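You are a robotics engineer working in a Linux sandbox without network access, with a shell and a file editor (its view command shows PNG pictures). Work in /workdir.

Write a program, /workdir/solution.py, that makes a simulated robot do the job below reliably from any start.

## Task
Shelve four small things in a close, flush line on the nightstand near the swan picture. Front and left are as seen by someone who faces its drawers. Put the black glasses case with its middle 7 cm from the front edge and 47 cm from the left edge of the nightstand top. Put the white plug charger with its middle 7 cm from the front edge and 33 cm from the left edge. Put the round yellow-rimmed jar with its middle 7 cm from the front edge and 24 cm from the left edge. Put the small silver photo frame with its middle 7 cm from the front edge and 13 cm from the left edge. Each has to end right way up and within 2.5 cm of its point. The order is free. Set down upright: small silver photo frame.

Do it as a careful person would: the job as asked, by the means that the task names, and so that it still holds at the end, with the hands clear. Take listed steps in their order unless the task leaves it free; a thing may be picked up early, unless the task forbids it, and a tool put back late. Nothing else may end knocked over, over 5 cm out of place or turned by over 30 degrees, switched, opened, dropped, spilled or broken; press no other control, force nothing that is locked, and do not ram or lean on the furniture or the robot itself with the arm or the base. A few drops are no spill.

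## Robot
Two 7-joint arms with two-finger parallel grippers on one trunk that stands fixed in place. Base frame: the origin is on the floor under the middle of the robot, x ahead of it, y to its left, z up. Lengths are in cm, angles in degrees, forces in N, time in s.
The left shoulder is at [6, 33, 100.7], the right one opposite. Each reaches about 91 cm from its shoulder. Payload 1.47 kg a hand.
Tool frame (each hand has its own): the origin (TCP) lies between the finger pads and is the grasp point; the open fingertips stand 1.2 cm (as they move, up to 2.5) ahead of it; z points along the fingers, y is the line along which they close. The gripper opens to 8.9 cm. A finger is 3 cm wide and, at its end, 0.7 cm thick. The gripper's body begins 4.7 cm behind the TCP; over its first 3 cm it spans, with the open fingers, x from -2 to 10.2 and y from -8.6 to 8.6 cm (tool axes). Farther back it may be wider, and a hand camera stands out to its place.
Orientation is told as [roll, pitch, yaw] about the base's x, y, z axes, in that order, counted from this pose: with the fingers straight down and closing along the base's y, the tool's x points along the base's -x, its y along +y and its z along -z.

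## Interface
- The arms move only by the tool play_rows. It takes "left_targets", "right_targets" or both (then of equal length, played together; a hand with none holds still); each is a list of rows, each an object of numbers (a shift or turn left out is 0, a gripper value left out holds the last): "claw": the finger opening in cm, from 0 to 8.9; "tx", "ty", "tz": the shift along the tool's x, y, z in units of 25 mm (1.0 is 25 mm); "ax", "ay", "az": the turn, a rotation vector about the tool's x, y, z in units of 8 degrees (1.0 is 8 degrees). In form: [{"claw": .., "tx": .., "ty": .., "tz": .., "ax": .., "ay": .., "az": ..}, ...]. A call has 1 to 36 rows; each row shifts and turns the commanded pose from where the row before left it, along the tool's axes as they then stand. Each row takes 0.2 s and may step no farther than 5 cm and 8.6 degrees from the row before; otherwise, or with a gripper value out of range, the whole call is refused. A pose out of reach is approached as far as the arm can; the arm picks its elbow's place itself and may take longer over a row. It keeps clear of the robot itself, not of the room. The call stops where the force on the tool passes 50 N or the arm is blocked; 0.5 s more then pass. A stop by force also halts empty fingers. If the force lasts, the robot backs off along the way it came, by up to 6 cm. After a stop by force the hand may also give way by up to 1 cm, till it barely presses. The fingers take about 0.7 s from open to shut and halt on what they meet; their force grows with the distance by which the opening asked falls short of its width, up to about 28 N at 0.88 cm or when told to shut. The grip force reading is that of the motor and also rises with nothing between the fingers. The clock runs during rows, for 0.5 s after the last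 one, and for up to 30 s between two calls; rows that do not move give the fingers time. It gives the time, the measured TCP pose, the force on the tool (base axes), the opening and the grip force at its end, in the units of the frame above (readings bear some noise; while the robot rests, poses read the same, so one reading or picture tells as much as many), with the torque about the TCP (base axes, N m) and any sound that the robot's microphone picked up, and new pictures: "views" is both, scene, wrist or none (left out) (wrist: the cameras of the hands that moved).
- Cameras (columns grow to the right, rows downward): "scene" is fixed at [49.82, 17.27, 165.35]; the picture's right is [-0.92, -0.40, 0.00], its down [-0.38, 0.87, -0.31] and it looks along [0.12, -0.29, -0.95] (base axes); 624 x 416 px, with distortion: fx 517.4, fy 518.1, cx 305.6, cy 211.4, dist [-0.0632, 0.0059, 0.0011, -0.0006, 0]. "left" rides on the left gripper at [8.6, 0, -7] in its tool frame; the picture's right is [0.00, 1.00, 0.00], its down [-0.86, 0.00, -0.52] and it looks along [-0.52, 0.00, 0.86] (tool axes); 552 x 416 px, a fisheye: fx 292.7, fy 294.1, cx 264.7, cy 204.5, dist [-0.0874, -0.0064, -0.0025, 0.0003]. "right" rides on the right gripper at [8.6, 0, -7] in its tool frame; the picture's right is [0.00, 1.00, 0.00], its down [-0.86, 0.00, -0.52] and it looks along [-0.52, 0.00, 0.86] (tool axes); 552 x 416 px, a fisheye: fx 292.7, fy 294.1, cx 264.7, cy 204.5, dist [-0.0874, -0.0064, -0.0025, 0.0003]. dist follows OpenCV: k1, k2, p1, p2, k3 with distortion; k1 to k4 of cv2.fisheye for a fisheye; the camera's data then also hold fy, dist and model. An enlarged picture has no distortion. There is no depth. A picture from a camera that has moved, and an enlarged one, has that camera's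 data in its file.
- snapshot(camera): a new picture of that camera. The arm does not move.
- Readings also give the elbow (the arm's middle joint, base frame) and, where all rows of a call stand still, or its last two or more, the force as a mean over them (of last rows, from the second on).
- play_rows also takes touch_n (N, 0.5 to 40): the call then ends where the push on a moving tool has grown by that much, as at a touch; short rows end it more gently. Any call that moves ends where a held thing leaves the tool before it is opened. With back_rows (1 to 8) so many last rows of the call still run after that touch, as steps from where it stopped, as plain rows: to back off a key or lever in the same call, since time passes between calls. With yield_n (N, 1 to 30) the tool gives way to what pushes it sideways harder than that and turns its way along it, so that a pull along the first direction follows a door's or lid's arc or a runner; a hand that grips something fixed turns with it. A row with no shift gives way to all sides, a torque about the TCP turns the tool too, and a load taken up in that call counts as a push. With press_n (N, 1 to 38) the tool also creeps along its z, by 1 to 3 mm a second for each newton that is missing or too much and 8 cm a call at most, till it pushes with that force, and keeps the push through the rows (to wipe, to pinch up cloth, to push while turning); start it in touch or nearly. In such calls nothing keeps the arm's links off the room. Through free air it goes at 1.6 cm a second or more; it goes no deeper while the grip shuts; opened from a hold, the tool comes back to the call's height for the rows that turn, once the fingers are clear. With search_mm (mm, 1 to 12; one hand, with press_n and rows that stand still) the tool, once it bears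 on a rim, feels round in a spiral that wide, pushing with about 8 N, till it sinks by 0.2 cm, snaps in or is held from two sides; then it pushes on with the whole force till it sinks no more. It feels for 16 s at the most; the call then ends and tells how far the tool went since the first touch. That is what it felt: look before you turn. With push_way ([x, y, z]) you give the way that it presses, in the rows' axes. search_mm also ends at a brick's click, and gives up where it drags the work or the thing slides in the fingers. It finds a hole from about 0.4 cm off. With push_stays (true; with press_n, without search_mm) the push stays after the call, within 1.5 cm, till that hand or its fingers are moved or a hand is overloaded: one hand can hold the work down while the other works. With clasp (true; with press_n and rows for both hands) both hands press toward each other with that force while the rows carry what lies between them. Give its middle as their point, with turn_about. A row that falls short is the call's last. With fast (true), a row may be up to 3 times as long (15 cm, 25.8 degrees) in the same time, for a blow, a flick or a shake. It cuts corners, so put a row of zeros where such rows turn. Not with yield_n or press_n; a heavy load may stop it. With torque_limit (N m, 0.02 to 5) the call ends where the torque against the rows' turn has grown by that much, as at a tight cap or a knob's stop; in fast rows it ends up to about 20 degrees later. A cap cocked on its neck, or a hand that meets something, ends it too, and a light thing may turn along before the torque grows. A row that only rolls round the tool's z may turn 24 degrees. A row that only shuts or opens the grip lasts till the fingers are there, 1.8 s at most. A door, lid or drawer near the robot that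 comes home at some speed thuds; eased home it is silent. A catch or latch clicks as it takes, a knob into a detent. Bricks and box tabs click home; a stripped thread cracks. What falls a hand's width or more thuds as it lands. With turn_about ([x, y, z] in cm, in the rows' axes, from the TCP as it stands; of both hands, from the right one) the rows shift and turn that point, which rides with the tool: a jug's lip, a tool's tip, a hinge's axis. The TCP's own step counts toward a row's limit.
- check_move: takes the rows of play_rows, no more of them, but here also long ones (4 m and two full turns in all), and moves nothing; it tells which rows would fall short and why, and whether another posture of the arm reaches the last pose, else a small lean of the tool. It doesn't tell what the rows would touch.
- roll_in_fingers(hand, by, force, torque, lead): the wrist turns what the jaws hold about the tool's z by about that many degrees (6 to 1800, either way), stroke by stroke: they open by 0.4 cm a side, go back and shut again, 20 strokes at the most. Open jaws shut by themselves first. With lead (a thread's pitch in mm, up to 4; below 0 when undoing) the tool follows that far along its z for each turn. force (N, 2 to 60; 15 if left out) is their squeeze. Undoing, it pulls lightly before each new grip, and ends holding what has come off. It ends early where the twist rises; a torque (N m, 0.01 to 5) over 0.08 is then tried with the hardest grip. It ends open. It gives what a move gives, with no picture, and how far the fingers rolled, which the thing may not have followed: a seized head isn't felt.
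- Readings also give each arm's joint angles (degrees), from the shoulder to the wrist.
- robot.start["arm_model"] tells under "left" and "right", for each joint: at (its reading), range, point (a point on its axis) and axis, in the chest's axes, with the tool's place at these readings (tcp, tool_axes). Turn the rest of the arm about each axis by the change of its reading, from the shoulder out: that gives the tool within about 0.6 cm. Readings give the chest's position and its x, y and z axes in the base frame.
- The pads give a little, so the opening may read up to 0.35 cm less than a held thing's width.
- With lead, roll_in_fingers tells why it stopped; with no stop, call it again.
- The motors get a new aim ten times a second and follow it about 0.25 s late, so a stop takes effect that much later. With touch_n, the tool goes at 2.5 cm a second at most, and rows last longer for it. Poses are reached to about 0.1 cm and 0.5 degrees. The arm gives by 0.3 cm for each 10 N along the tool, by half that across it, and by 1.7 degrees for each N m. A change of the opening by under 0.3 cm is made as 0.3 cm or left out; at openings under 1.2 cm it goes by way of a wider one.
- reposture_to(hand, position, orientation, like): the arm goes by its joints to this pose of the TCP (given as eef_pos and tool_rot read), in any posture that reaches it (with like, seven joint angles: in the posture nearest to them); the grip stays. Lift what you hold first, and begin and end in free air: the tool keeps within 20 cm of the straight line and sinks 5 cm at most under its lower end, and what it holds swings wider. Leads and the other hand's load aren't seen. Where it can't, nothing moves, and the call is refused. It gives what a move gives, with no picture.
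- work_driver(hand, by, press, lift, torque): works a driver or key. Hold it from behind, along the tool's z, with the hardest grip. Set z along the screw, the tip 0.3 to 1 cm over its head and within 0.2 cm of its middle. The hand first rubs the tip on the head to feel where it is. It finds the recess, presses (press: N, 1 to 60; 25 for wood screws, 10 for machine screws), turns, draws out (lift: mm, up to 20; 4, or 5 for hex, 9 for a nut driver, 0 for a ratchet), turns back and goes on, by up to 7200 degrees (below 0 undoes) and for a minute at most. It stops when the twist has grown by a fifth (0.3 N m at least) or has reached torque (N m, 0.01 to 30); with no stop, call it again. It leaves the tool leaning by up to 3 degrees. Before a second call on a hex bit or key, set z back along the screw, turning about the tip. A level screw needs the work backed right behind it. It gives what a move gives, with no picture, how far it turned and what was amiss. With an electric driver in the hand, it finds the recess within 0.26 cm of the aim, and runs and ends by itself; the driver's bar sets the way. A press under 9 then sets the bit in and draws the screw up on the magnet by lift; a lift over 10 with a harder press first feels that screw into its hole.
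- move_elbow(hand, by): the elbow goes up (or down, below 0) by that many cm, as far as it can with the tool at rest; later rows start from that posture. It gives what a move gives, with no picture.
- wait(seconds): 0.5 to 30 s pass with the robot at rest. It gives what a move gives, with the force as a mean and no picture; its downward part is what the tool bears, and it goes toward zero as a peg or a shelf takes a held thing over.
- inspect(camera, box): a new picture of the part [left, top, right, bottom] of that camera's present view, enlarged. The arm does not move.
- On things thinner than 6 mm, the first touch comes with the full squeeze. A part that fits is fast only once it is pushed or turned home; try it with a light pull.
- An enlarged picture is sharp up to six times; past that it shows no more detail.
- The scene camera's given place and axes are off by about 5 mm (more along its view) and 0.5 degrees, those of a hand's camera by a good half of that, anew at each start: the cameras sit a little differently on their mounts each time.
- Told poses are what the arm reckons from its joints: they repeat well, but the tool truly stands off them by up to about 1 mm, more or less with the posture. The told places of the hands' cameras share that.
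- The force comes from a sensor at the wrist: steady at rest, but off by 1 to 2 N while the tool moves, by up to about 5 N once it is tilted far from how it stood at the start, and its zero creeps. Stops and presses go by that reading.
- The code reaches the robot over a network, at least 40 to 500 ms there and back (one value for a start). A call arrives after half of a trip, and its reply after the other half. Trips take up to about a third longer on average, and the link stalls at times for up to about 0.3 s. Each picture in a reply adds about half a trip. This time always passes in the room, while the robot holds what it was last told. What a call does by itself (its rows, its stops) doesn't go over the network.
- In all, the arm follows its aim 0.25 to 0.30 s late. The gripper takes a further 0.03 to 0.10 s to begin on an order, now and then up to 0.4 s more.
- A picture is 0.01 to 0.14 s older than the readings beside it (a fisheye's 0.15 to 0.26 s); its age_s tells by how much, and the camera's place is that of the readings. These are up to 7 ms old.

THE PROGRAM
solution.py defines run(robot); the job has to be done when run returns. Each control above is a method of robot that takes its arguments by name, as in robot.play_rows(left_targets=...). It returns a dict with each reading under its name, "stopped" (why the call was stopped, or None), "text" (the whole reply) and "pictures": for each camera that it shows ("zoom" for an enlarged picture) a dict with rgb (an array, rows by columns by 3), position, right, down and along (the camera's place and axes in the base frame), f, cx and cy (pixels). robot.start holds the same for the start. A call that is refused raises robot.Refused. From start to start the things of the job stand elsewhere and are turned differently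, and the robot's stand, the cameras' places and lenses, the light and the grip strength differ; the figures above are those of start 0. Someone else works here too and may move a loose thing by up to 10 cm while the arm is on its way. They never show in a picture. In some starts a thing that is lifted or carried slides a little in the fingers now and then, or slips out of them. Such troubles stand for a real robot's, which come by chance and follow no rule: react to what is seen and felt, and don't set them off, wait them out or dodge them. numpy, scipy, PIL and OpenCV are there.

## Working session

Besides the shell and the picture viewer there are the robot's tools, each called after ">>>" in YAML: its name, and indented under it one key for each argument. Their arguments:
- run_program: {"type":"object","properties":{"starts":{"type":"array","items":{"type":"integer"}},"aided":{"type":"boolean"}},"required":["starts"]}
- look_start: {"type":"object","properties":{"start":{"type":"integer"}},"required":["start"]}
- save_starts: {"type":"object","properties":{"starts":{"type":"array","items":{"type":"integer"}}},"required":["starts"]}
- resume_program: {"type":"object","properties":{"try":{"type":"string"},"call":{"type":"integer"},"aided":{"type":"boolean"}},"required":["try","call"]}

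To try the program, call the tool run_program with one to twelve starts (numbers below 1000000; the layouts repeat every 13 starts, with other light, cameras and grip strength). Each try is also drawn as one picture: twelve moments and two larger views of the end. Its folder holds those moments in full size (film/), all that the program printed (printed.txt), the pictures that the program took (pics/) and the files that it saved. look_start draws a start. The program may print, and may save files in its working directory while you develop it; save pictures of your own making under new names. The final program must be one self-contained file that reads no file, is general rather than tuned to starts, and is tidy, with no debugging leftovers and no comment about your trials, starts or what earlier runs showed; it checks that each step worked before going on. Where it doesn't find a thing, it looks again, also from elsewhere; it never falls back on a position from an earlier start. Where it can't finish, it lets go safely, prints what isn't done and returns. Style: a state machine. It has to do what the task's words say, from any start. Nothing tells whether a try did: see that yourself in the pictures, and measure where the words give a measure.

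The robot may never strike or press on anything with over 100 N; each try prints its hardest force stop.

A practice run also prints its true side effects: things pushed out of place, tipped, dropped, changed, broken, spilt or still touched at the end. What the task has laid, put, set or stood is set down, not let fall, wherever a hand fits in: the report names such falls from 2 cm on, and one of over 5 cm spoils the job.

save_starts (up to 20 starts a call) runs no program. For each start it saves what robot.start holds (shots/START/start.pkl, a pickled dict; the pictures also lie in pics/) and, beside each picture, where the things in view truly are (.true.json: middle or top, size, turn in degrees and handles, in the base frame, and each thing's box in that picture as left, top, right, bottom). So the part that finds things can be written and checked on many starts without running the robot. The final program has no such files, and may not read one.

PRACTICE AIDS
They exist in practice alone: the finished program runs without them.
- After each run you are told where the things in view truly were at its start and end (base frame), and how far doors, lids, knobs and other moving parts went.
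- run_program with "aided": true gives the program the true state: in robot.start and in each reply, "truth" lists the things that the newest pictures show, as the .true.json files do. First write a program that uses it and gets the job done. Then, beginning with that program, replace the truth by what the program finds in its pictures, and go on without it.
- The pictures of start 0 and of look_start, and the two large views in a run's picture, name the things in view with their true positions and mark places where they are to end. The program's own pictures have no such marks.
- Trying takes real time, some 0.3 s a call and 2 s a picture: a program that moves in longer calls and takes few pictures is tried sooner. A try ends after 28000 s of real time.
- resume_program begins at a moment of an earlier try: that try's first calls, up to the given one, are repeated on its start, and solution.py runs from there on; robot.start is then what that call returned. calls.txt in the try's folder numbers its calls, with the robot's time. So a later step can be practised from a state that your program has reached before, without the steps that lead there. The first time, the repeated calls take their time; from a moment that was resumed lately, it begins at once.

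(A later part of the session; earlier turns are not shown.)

```bash
cd /workdir; cmp solution.py dev/cand_021.py && echo same file; grep -c "TOPPLE\|pickle" solution.py; for s in 168 171 173; do echo "== $s"; ls runs/022_start$s/pics | tr '\n' ' '; echo; done; grep -n "stopped\|force" runs/022_start168/calls.txt | head -3 | cut -c1-200; sed -n 1,4p runs/022_start168/calls.txt | cut -c1-160
```

```text
same file
0
== 168
000_left.json 000_left.png 000_right.json 000_right.png 000_scene.json 000_scene.png 006_zoom.json 006_zoom.png 009_zoom.json 009_zoom.png 013_zoom.json 013_zoom.png 017_zoom.json 017_zoom.png 021_zoom.json 021_zoom.png 033_zoom.json 033_zoom.png 037_zoom.json 037_zoom.png 041_zoom.json 041_zoom.png 045_zoom.json 045_zoom.png 060_zoom.json 060_zoom.png 064_zoom.json 064_zoom.png 068_zoom.json 068_zoom.png 072_zoom.json 072_zoom.png 085_zoom.json 085_zoom.png 088_zoom.json 088_zoom.png 092_zoom.json 092_zoom.png 102_zoom.json 102_zoom.png 105_zoom.json 105_zoom.png 109_zoom.json 109_zoom.png 114_zoom.json 114_zoom.png 126_zoom.json 126_zoom.png 131_zoom.json 131_zoom.png 
== 171
000_left.json 000_left.png 000_right.json 000_right.png 000_scene.json 000_scene.png 007_zoom.json 007_zoom.png 010_zoom.json 010_zoom.png 014_zoom.json 014_zoom.png 018_zoom.json 018_zoom.png 022_zoom.json 022_zoom.png 037_zoom.json 037_zoom.png 041_zoom.json 041_zoom.png 045_zoom.json 045_zoom.png 050_zoom.json 050_zoom.png 058_zoom.json 058_zoom.png 062_zoom.json 062_zoom.png 066_zoom.json 066_zoom.png 070_zoom.json 070_zoom.png 083_zoom.json 083_zoom.png 086_zoom.json 086_zoom.png 090_zoom.json 090_zoom.png 094_zoom.json 094_zoom.png 106_zoom.json 106_zoom.png 109_zoom.json 109_zoom.png 113_zoom.json 113_zoom.png 118_zoom.json 118_zoom.png 129_zoom.json 129_zoom.png 133_zoom.json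 133_zoom.png 136_zoom.json 136_zoom.png 139_zoom.json 139_zoom.png 
== 173
000_left.json 000_left.png 000_right.json 000_right.png 000_scene.json 000_scene.png 006_zoom.json 006_zoom.png 009_zoom.json 009_zoom.png 013_zoom.json 013_zoom.png 017_zoom.json 017_zoom.png 021_zoom.json 021_zoom.png 037_zoom.json 037_zoom.png 041_zoom.json 041_zoom.png 045_zoom.json 045_zoom.png 055_zoom.json 055_zoom.png 059_zoom.json 059_zoom.png 063_zoom.json 063_zoom.png 067_zoom.json 067_zoom.png 080_zoom.json 080_zoom.png 083_zoom.json 083_zoom.png 087_zoom.json 087_zoom.png 090_zoom.json 090_zoom.png 101_zoom.json 101_zoom.png 104_zoom.json 104_zoom.png 108_zoom.json 108_zoom.png 112_zoom.json 112_zoom.png 125_zoom.json 125_zoom.png 128_zoom.json 128_zoom.png 
1 6.4 s play_rows
2 12.8 s play_rows
3 16.8 s reposture_to
4 17.0 s inspect
```

```bash
cd /workdir && cmp solution.py dev/cand_021.py && echo same && wc -l solution.py && python3 -m py_compile solution.py && echo compiles; grep -n "open(\|truth\|pickle\|imread\|imwrite" solution.py; for s in 168 171 173; do echo "== $s"; ls runs/022_start$s; cat runs/022_start$s/printed.txt; done
```

```text
same
1408 solution.py
compiles
== 168
calls.txt
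film
film.png
pics
printed.txt
solution.py
  32.5 s  left hand takes the jar to its point
  95.6 s  right hand takes the glasses case to its point
 158.8 s  left hand takes the photo frame to its point
 216.7 s  left hand takes the plug charger to its point
 234.4 s  the hand met something on its way in
 259.4 s  left hand takes the plug charger to its point
 314.9 s  done: the glasses case is 0.2 cm from its point
 314.9 s  done: the plug charger is 0.1 cm from its point
 314.9 s  done: the jar is 0.6 cm from its point
 314.9 s  done: the photo frame is 0.2 cm from its point
== 171
calls.txt
film
film.png
pics
printed.txt
solution.py
  32.9 s  right hand takes the glasses case to its point
 105.5 s  left hand takes the plug charger to its point
 139.0 s  the fingers closed to 2.4 cm, not 3.6
 163.7 s  right hand takes the plug charger to its point
 234.1 s  left hand takes the jar to its point
 289.8 s  right hand takes the photo frame to its point
 348.9 s  looking again for the plug charger
 363.9 s  done: the glasses case is 0.7 cm from its point
 363.9 s  done: the plug charger is 0.1 cm from its point
 363.9 s  done: the jar is 0.3 cm from its point
 363.9 s  done: the photo frame is 0.1 cm from its point
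== 173
calls.txt
film
film.png
pics
printed.txt
solution.py
  30.6 s  right hand takes the glasses case to its point
 109.5 s  left hand takes the plug charger to its point
 138.8 s  the hand met something on its way in
 161.4 s  right hand takes the plug charger to its point
 233.3 s  left hand takes the jar to its point
 289.2 s  right hand takes the photo frame to its point
 345.3 s  done: the glasses case is 0.4 cm from its point
 345.3 s  done: the plug charger is 0.2 cm from its point
 345.3 s  done: the jar is 0.2 cm from its point
 345.3 s  done: the photo frame is 0.5 cm from its point
```

```bash
cd /workdir && python3 - <<'E'
import glob
from PIL import Image, ImageDraw
pairs=[(168,'085','102'),(171,'037','058'),(173,'037','055')]
rows=[]
for s,a,b in pairs:
    ims=[]
    for k in (a,b):
        f=sorted(glob.glob(f'runs/022_start{s}/pics/{k}_*.png'))
        print(s,k,f)
        im=Image.open(f[0]).convert('RGB'); im=im.resize((700,int(700*im.height/im.width)))
        ImageDraw.Draw(im).text((5,5),f'{s} {k}',fill=(255,0,0))
        ims.append(im)
    rows.append(ims)
H=sum(max(i.height for i in r) for r in rows)
o=Image.new('RGB',(1400,H)); y=0
for r in rows:
    for j,i in enumerate(r): o.paste(i,(700*j,y))
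    y+=max(i.height for i in r)
o.save('/tmp/incidents.png'); print(o.size)
E
```

```text
168 085 ['runs/022_start168/pics/085_zoom.png']
168 102 ['runs/022_start168/pics/102_zoom.png']
171 037 ['runs/022_start171/pics/037_zoom.png']
171 058 ['runs/022_start171/pics/058_zoom.png']
173 037 ['runs/022_start173/pics/037_zoom.png']
173 055 ['runs/022_start173/pics/055_zoom.png']
(1400, 2100)
```

View /tmp/incidents.png

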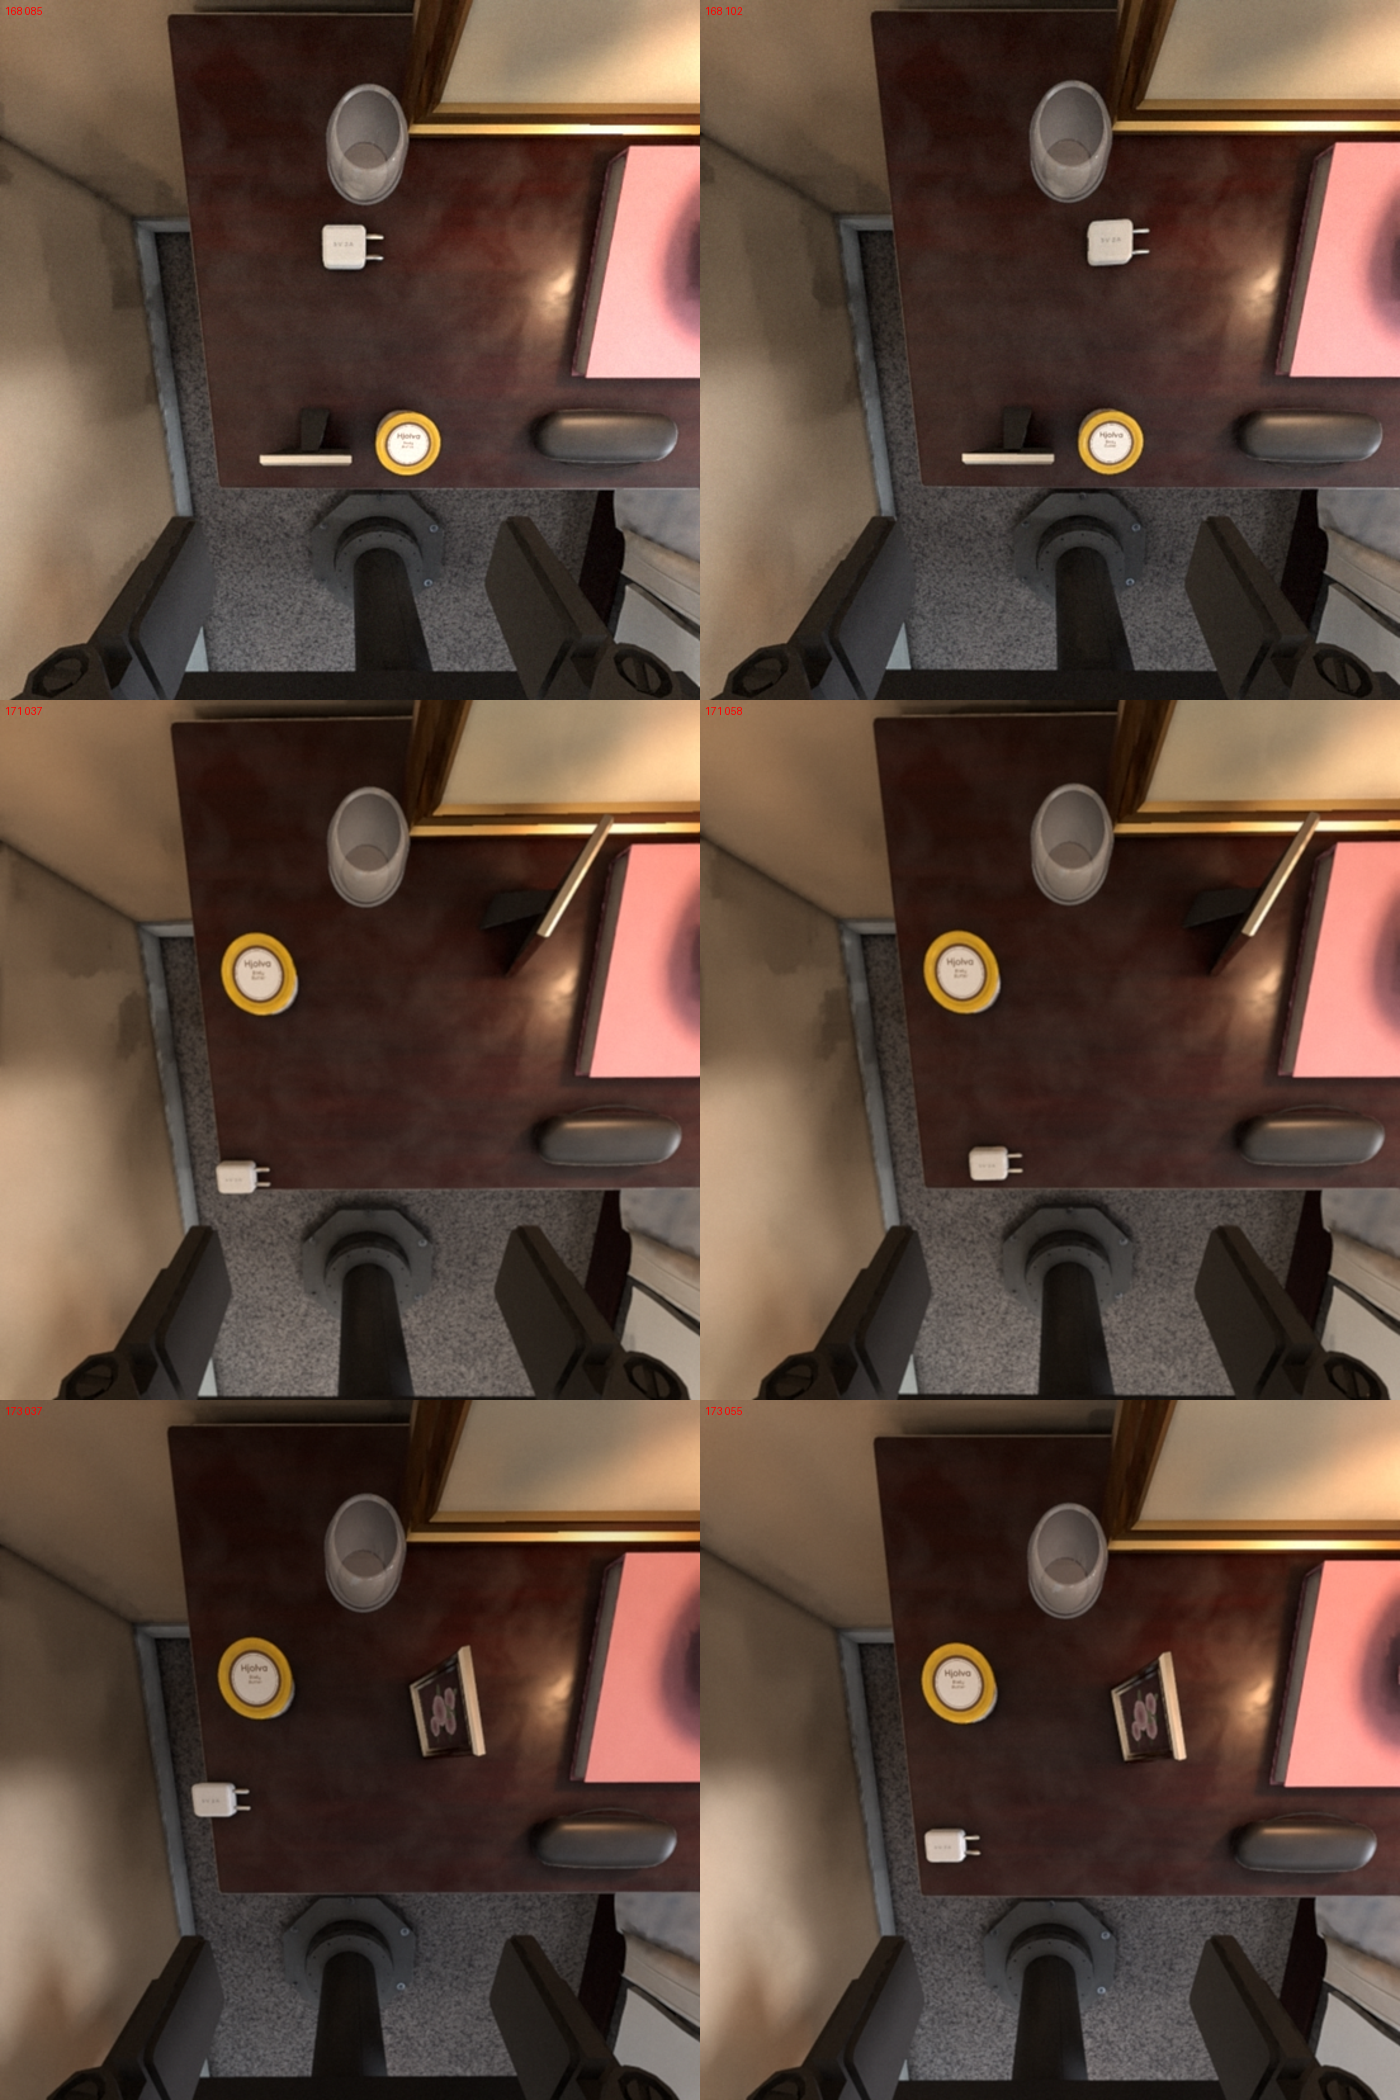

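```bash
cd /workdir && for s in 168 171 173; do echo "== $s"; ls runs/022_start$s/pics | grep png | tr '\n' ' ' | cut -c1-1800; echo; done; sed -n 30,62p runs/022_start171/calls.txt | cut -c1-220
```

```text
== 168
000_left.png 000_right.png 000_scene.png 006_zoom.png 009_zoom.png 013_zoom.png 017_zoom.png 021_zoom.png 033_zoom.png 037_zoom.png 041_zoom.png 045_zoom.png 060_zoom.png 064_zoom.png 068_zoom.png 072_zoom.png 085_zoom.png 088_zoom.png 092_zoom.png 102_zoom.png 105_zoom.png 109_zoom.png 114_zoom.png 126_zoom.png 131_zoom.png 

== 171
000_left.png 000_right.png 000_scene.png 007_zoom.png 010_zoom.png 014_zoom.png 018_zoom.png 022_zoom.png 037_zoom.png 041_zoom.png 045_zoom.png 050_zoom.png 058_zoom.png 062_zoom.png 066_zoom.png 070_zoom.png 083_zoom.png 086_zoom.png 090_zoom.png 094_zoom.png 106_zoom.png 109_zoom.png 113_zoom.png 118_zoom.png 129_zoom.png 133_zoom.png 136_zoom.png 139_zoom.png 

== 173
000_left.png 000_right.png 000_scene.png 006_zoom.png 009_zoom.png 013_zoom.png 017_zoom.png 021_zoom.png 037_zoom.png 041_zoom.png 045_zoom.png 055_zoom.png 059_zoom.png 063_zoom.png 067_zoom.png 080_zoom.png 083_zoom.png 087_zoom.png 090_zoom.png 101_zoom.png 104_zoom.png 108_zoom.png 112_zoom.png 125_zoom.png 128_zoom.png 

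30 101.8 s inspect
31 105.5 s play_rows
32 129.1 s play_rows
33 129.3 s inspect
34 130.6 s play_rows
35 132.0 s play_rows
36 136.8 s play_rows
37 137.1 s inspect
38 139.0 s play_rows
39 140.4 s play_rows
40 143.0 s play_rows
41 147.0 s play_rows
42 148.2 s play_rows
43 151.9 s play_rows
44 152.2 s inspect
45 156.1 s play_rows
46 159.7 s play_rows
47 159.9 s inspect
48 163.7 s play_rows
49 189.1 s play_rows
50 189.3 s inspect
51 190.9 s play_rows
52 192.2 s play_rows
53 197.0 s play_rows
54 197.3 s inspect
55 199.2 s play_rows
56 204.8 s play_rows
57 206.6 s play_rows
58 209.6 s play_rows
59 211.0 s play_rows
60 213.6 s play_rows
61 217.4 s play_rows
62 218.6 s play_rows
```

```bash
cd /workdir && python3 - <<'E'
import glob
from PIL import Image, ImageDraw
items=[(168,'092'),(171,'045'),(171,'050'),(173,'045')]
o=Image.new('RGB',(1400,1400))
for n,(s,k) in enumerate(items):
    im=Image.open(f'runs/022_start{s}/pics/{k}_zoom.png').convert('RGB'); im.thumbnail((700,700))
    ImageDraw.Draw(im).text((5,5),f'{s} {k}',fill=(255,0,0))
    o.paste(im,(700*(n%2),700*(n//2)))
o.save('/tmp/incidents2.png')
E
grep -n "def \(approach\|close_look\|go_in\|grasp\|grip\|look\)" solution.py; grep -n "met something\|fingers closed to" -B28 -A8 solution.py | sed -n 1,130p
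```

```text
845:def grips_on(thing, pose, target):
1190:    def look(self, arm, drop=0):
1281:    def look_round(self):
1330:    def approach(self):
1346:    def grasp(self):
1314-        return self.finish
1315-
1316-    def plan(self):
1317-        starts = {arm: self.body.posture(arm) for arm in self.body.arms}
1318-        order = plan_order(self.off_point(ON_POINT), self.room, starts)
1319-        blocked = self.off_point(NEAR_ENOUGH)
1320-        self.move = order[0] if order else blocked and plan_parking(blocked, self.room, starts)
1321-        if not self.move:
1322-            self.note("no free way shows")
1323-            self.dead_ends += 1
1324-            return self.survey if self.dead_ends < MOST_DEAD_ENDS else self.finish
1325-        self.moves_tried += 1
1326-        self.note(f"{self.move.arm.hand} hand takes the {self.move.thing.name} "
1327-                  + ("to its point" if order else "to a free spot"))
1328-        return self.approach
1329-
1330-    def approach(self):
1331-        if not self.body.travel(self.move.arm, backed(self.move.pick, STANDOFF), self.room):
1332-            self.shun_pick("the hand did not get over it")
1333-            return self.withdraw
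1334-        return self.reach if self.is_still_there() else self.withdraw
1335-
1336-    def reach(self):
1337-        body, move, arm = self.body, self.move, self.move.arm
1338-        body.claw(arm, move.opening)
1339-        body.shift(arm, backed(move.pick, STANDOFF), step=1.0)
1340-        body.shift(arm, move.pick, step=0.45, touch_n=4.0)
1341-        if not body.is_at(arm, move.pick, within=0.35):
1342:            self.shun_pick("the hand met something on its way in")
1343-            return self.back_out
1344-        return self.grasp if self.is_still_there() else self.back_out
1345-
1346-    def grasp(self):
1347-        body, move, arm = self.body, self.move, self.move.arm
1348-        body.play(arm, [{"claw": max(move.width - SQUEEZE, 0.0)}] + STILL)
1349-        if not self.is_holding():
1350:            self.shun_pick(f"the fingers closed to {body.opening(arm):.1f} cm, not {move.width}")
1351-            body.claw(arm, move.opening)
1352-            return self.back_out
1353-        return self.transport
1354-
1355-    def transport(self):
1356-        stopped = self.body.go(self.move.arm, self.move.way, step=1.2, turn=4.0)
1357-        if stopped or not self.is_holding():
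1358-            self.note(f"the carry went wrong: {stopped or 'the grip has changed'}")
```

View /tmp/incidents2.png

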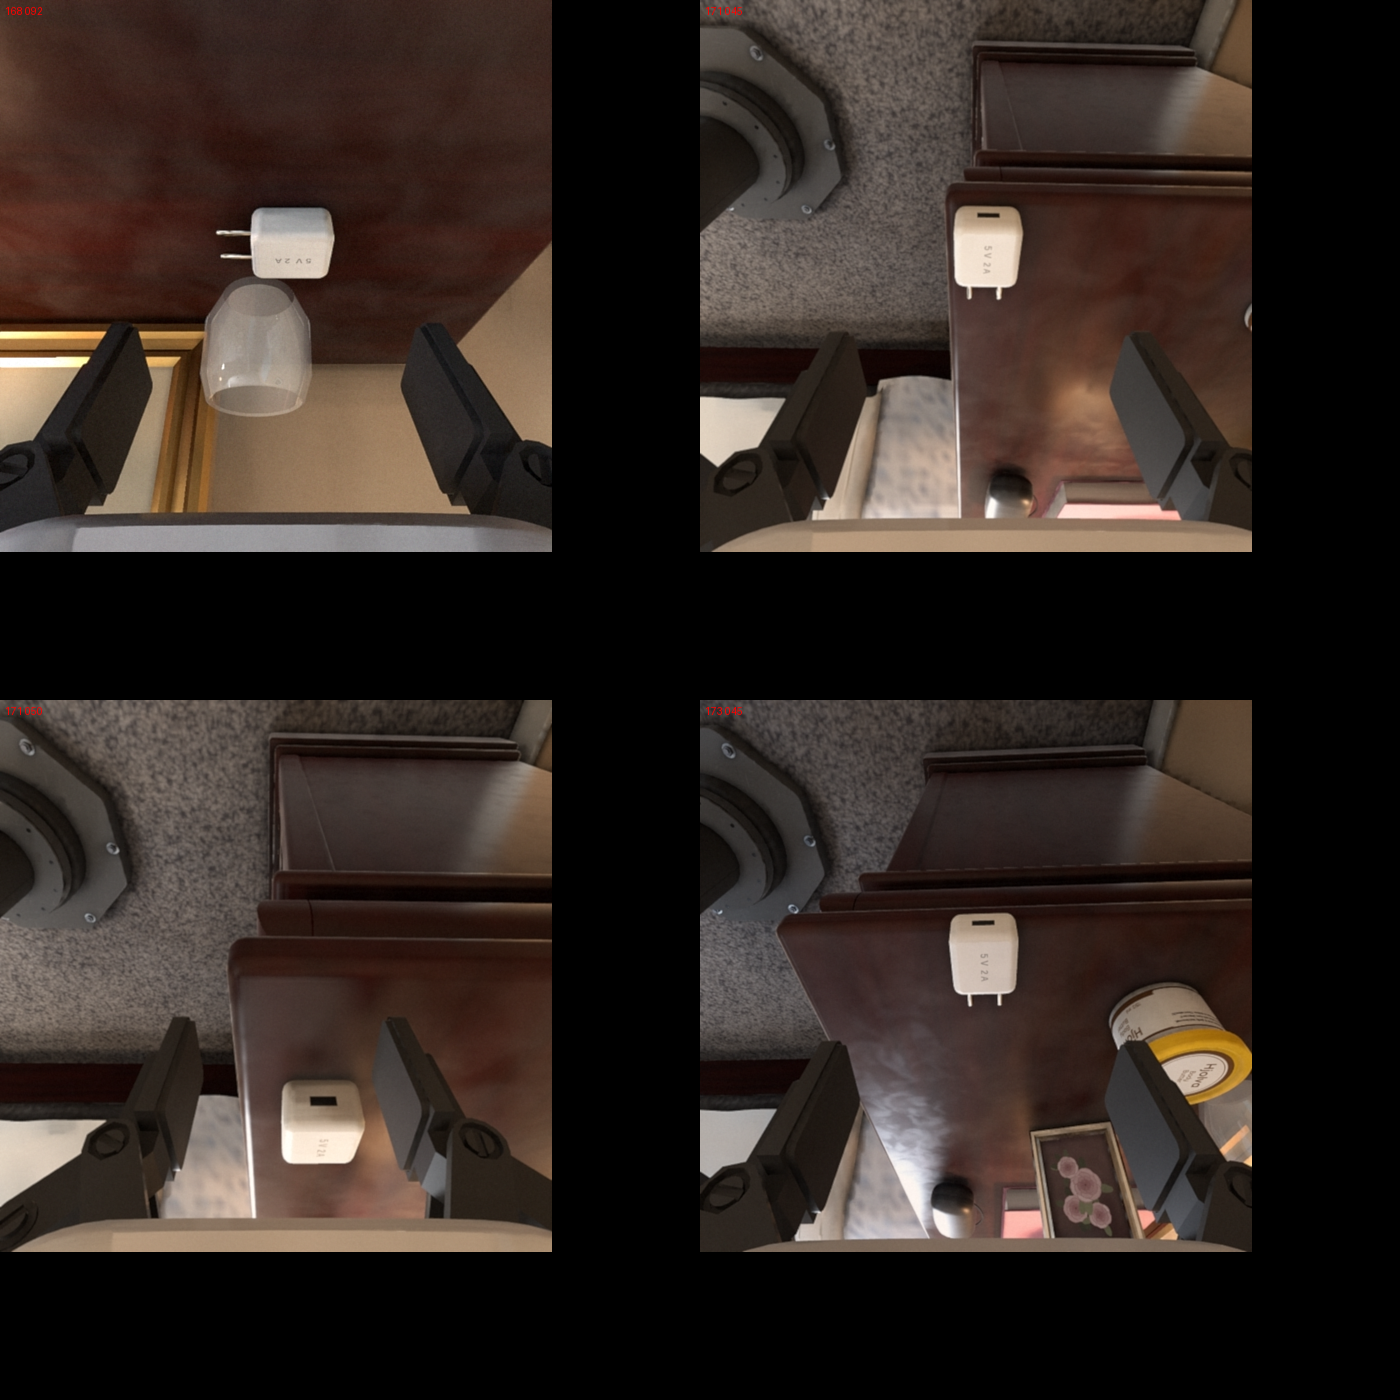

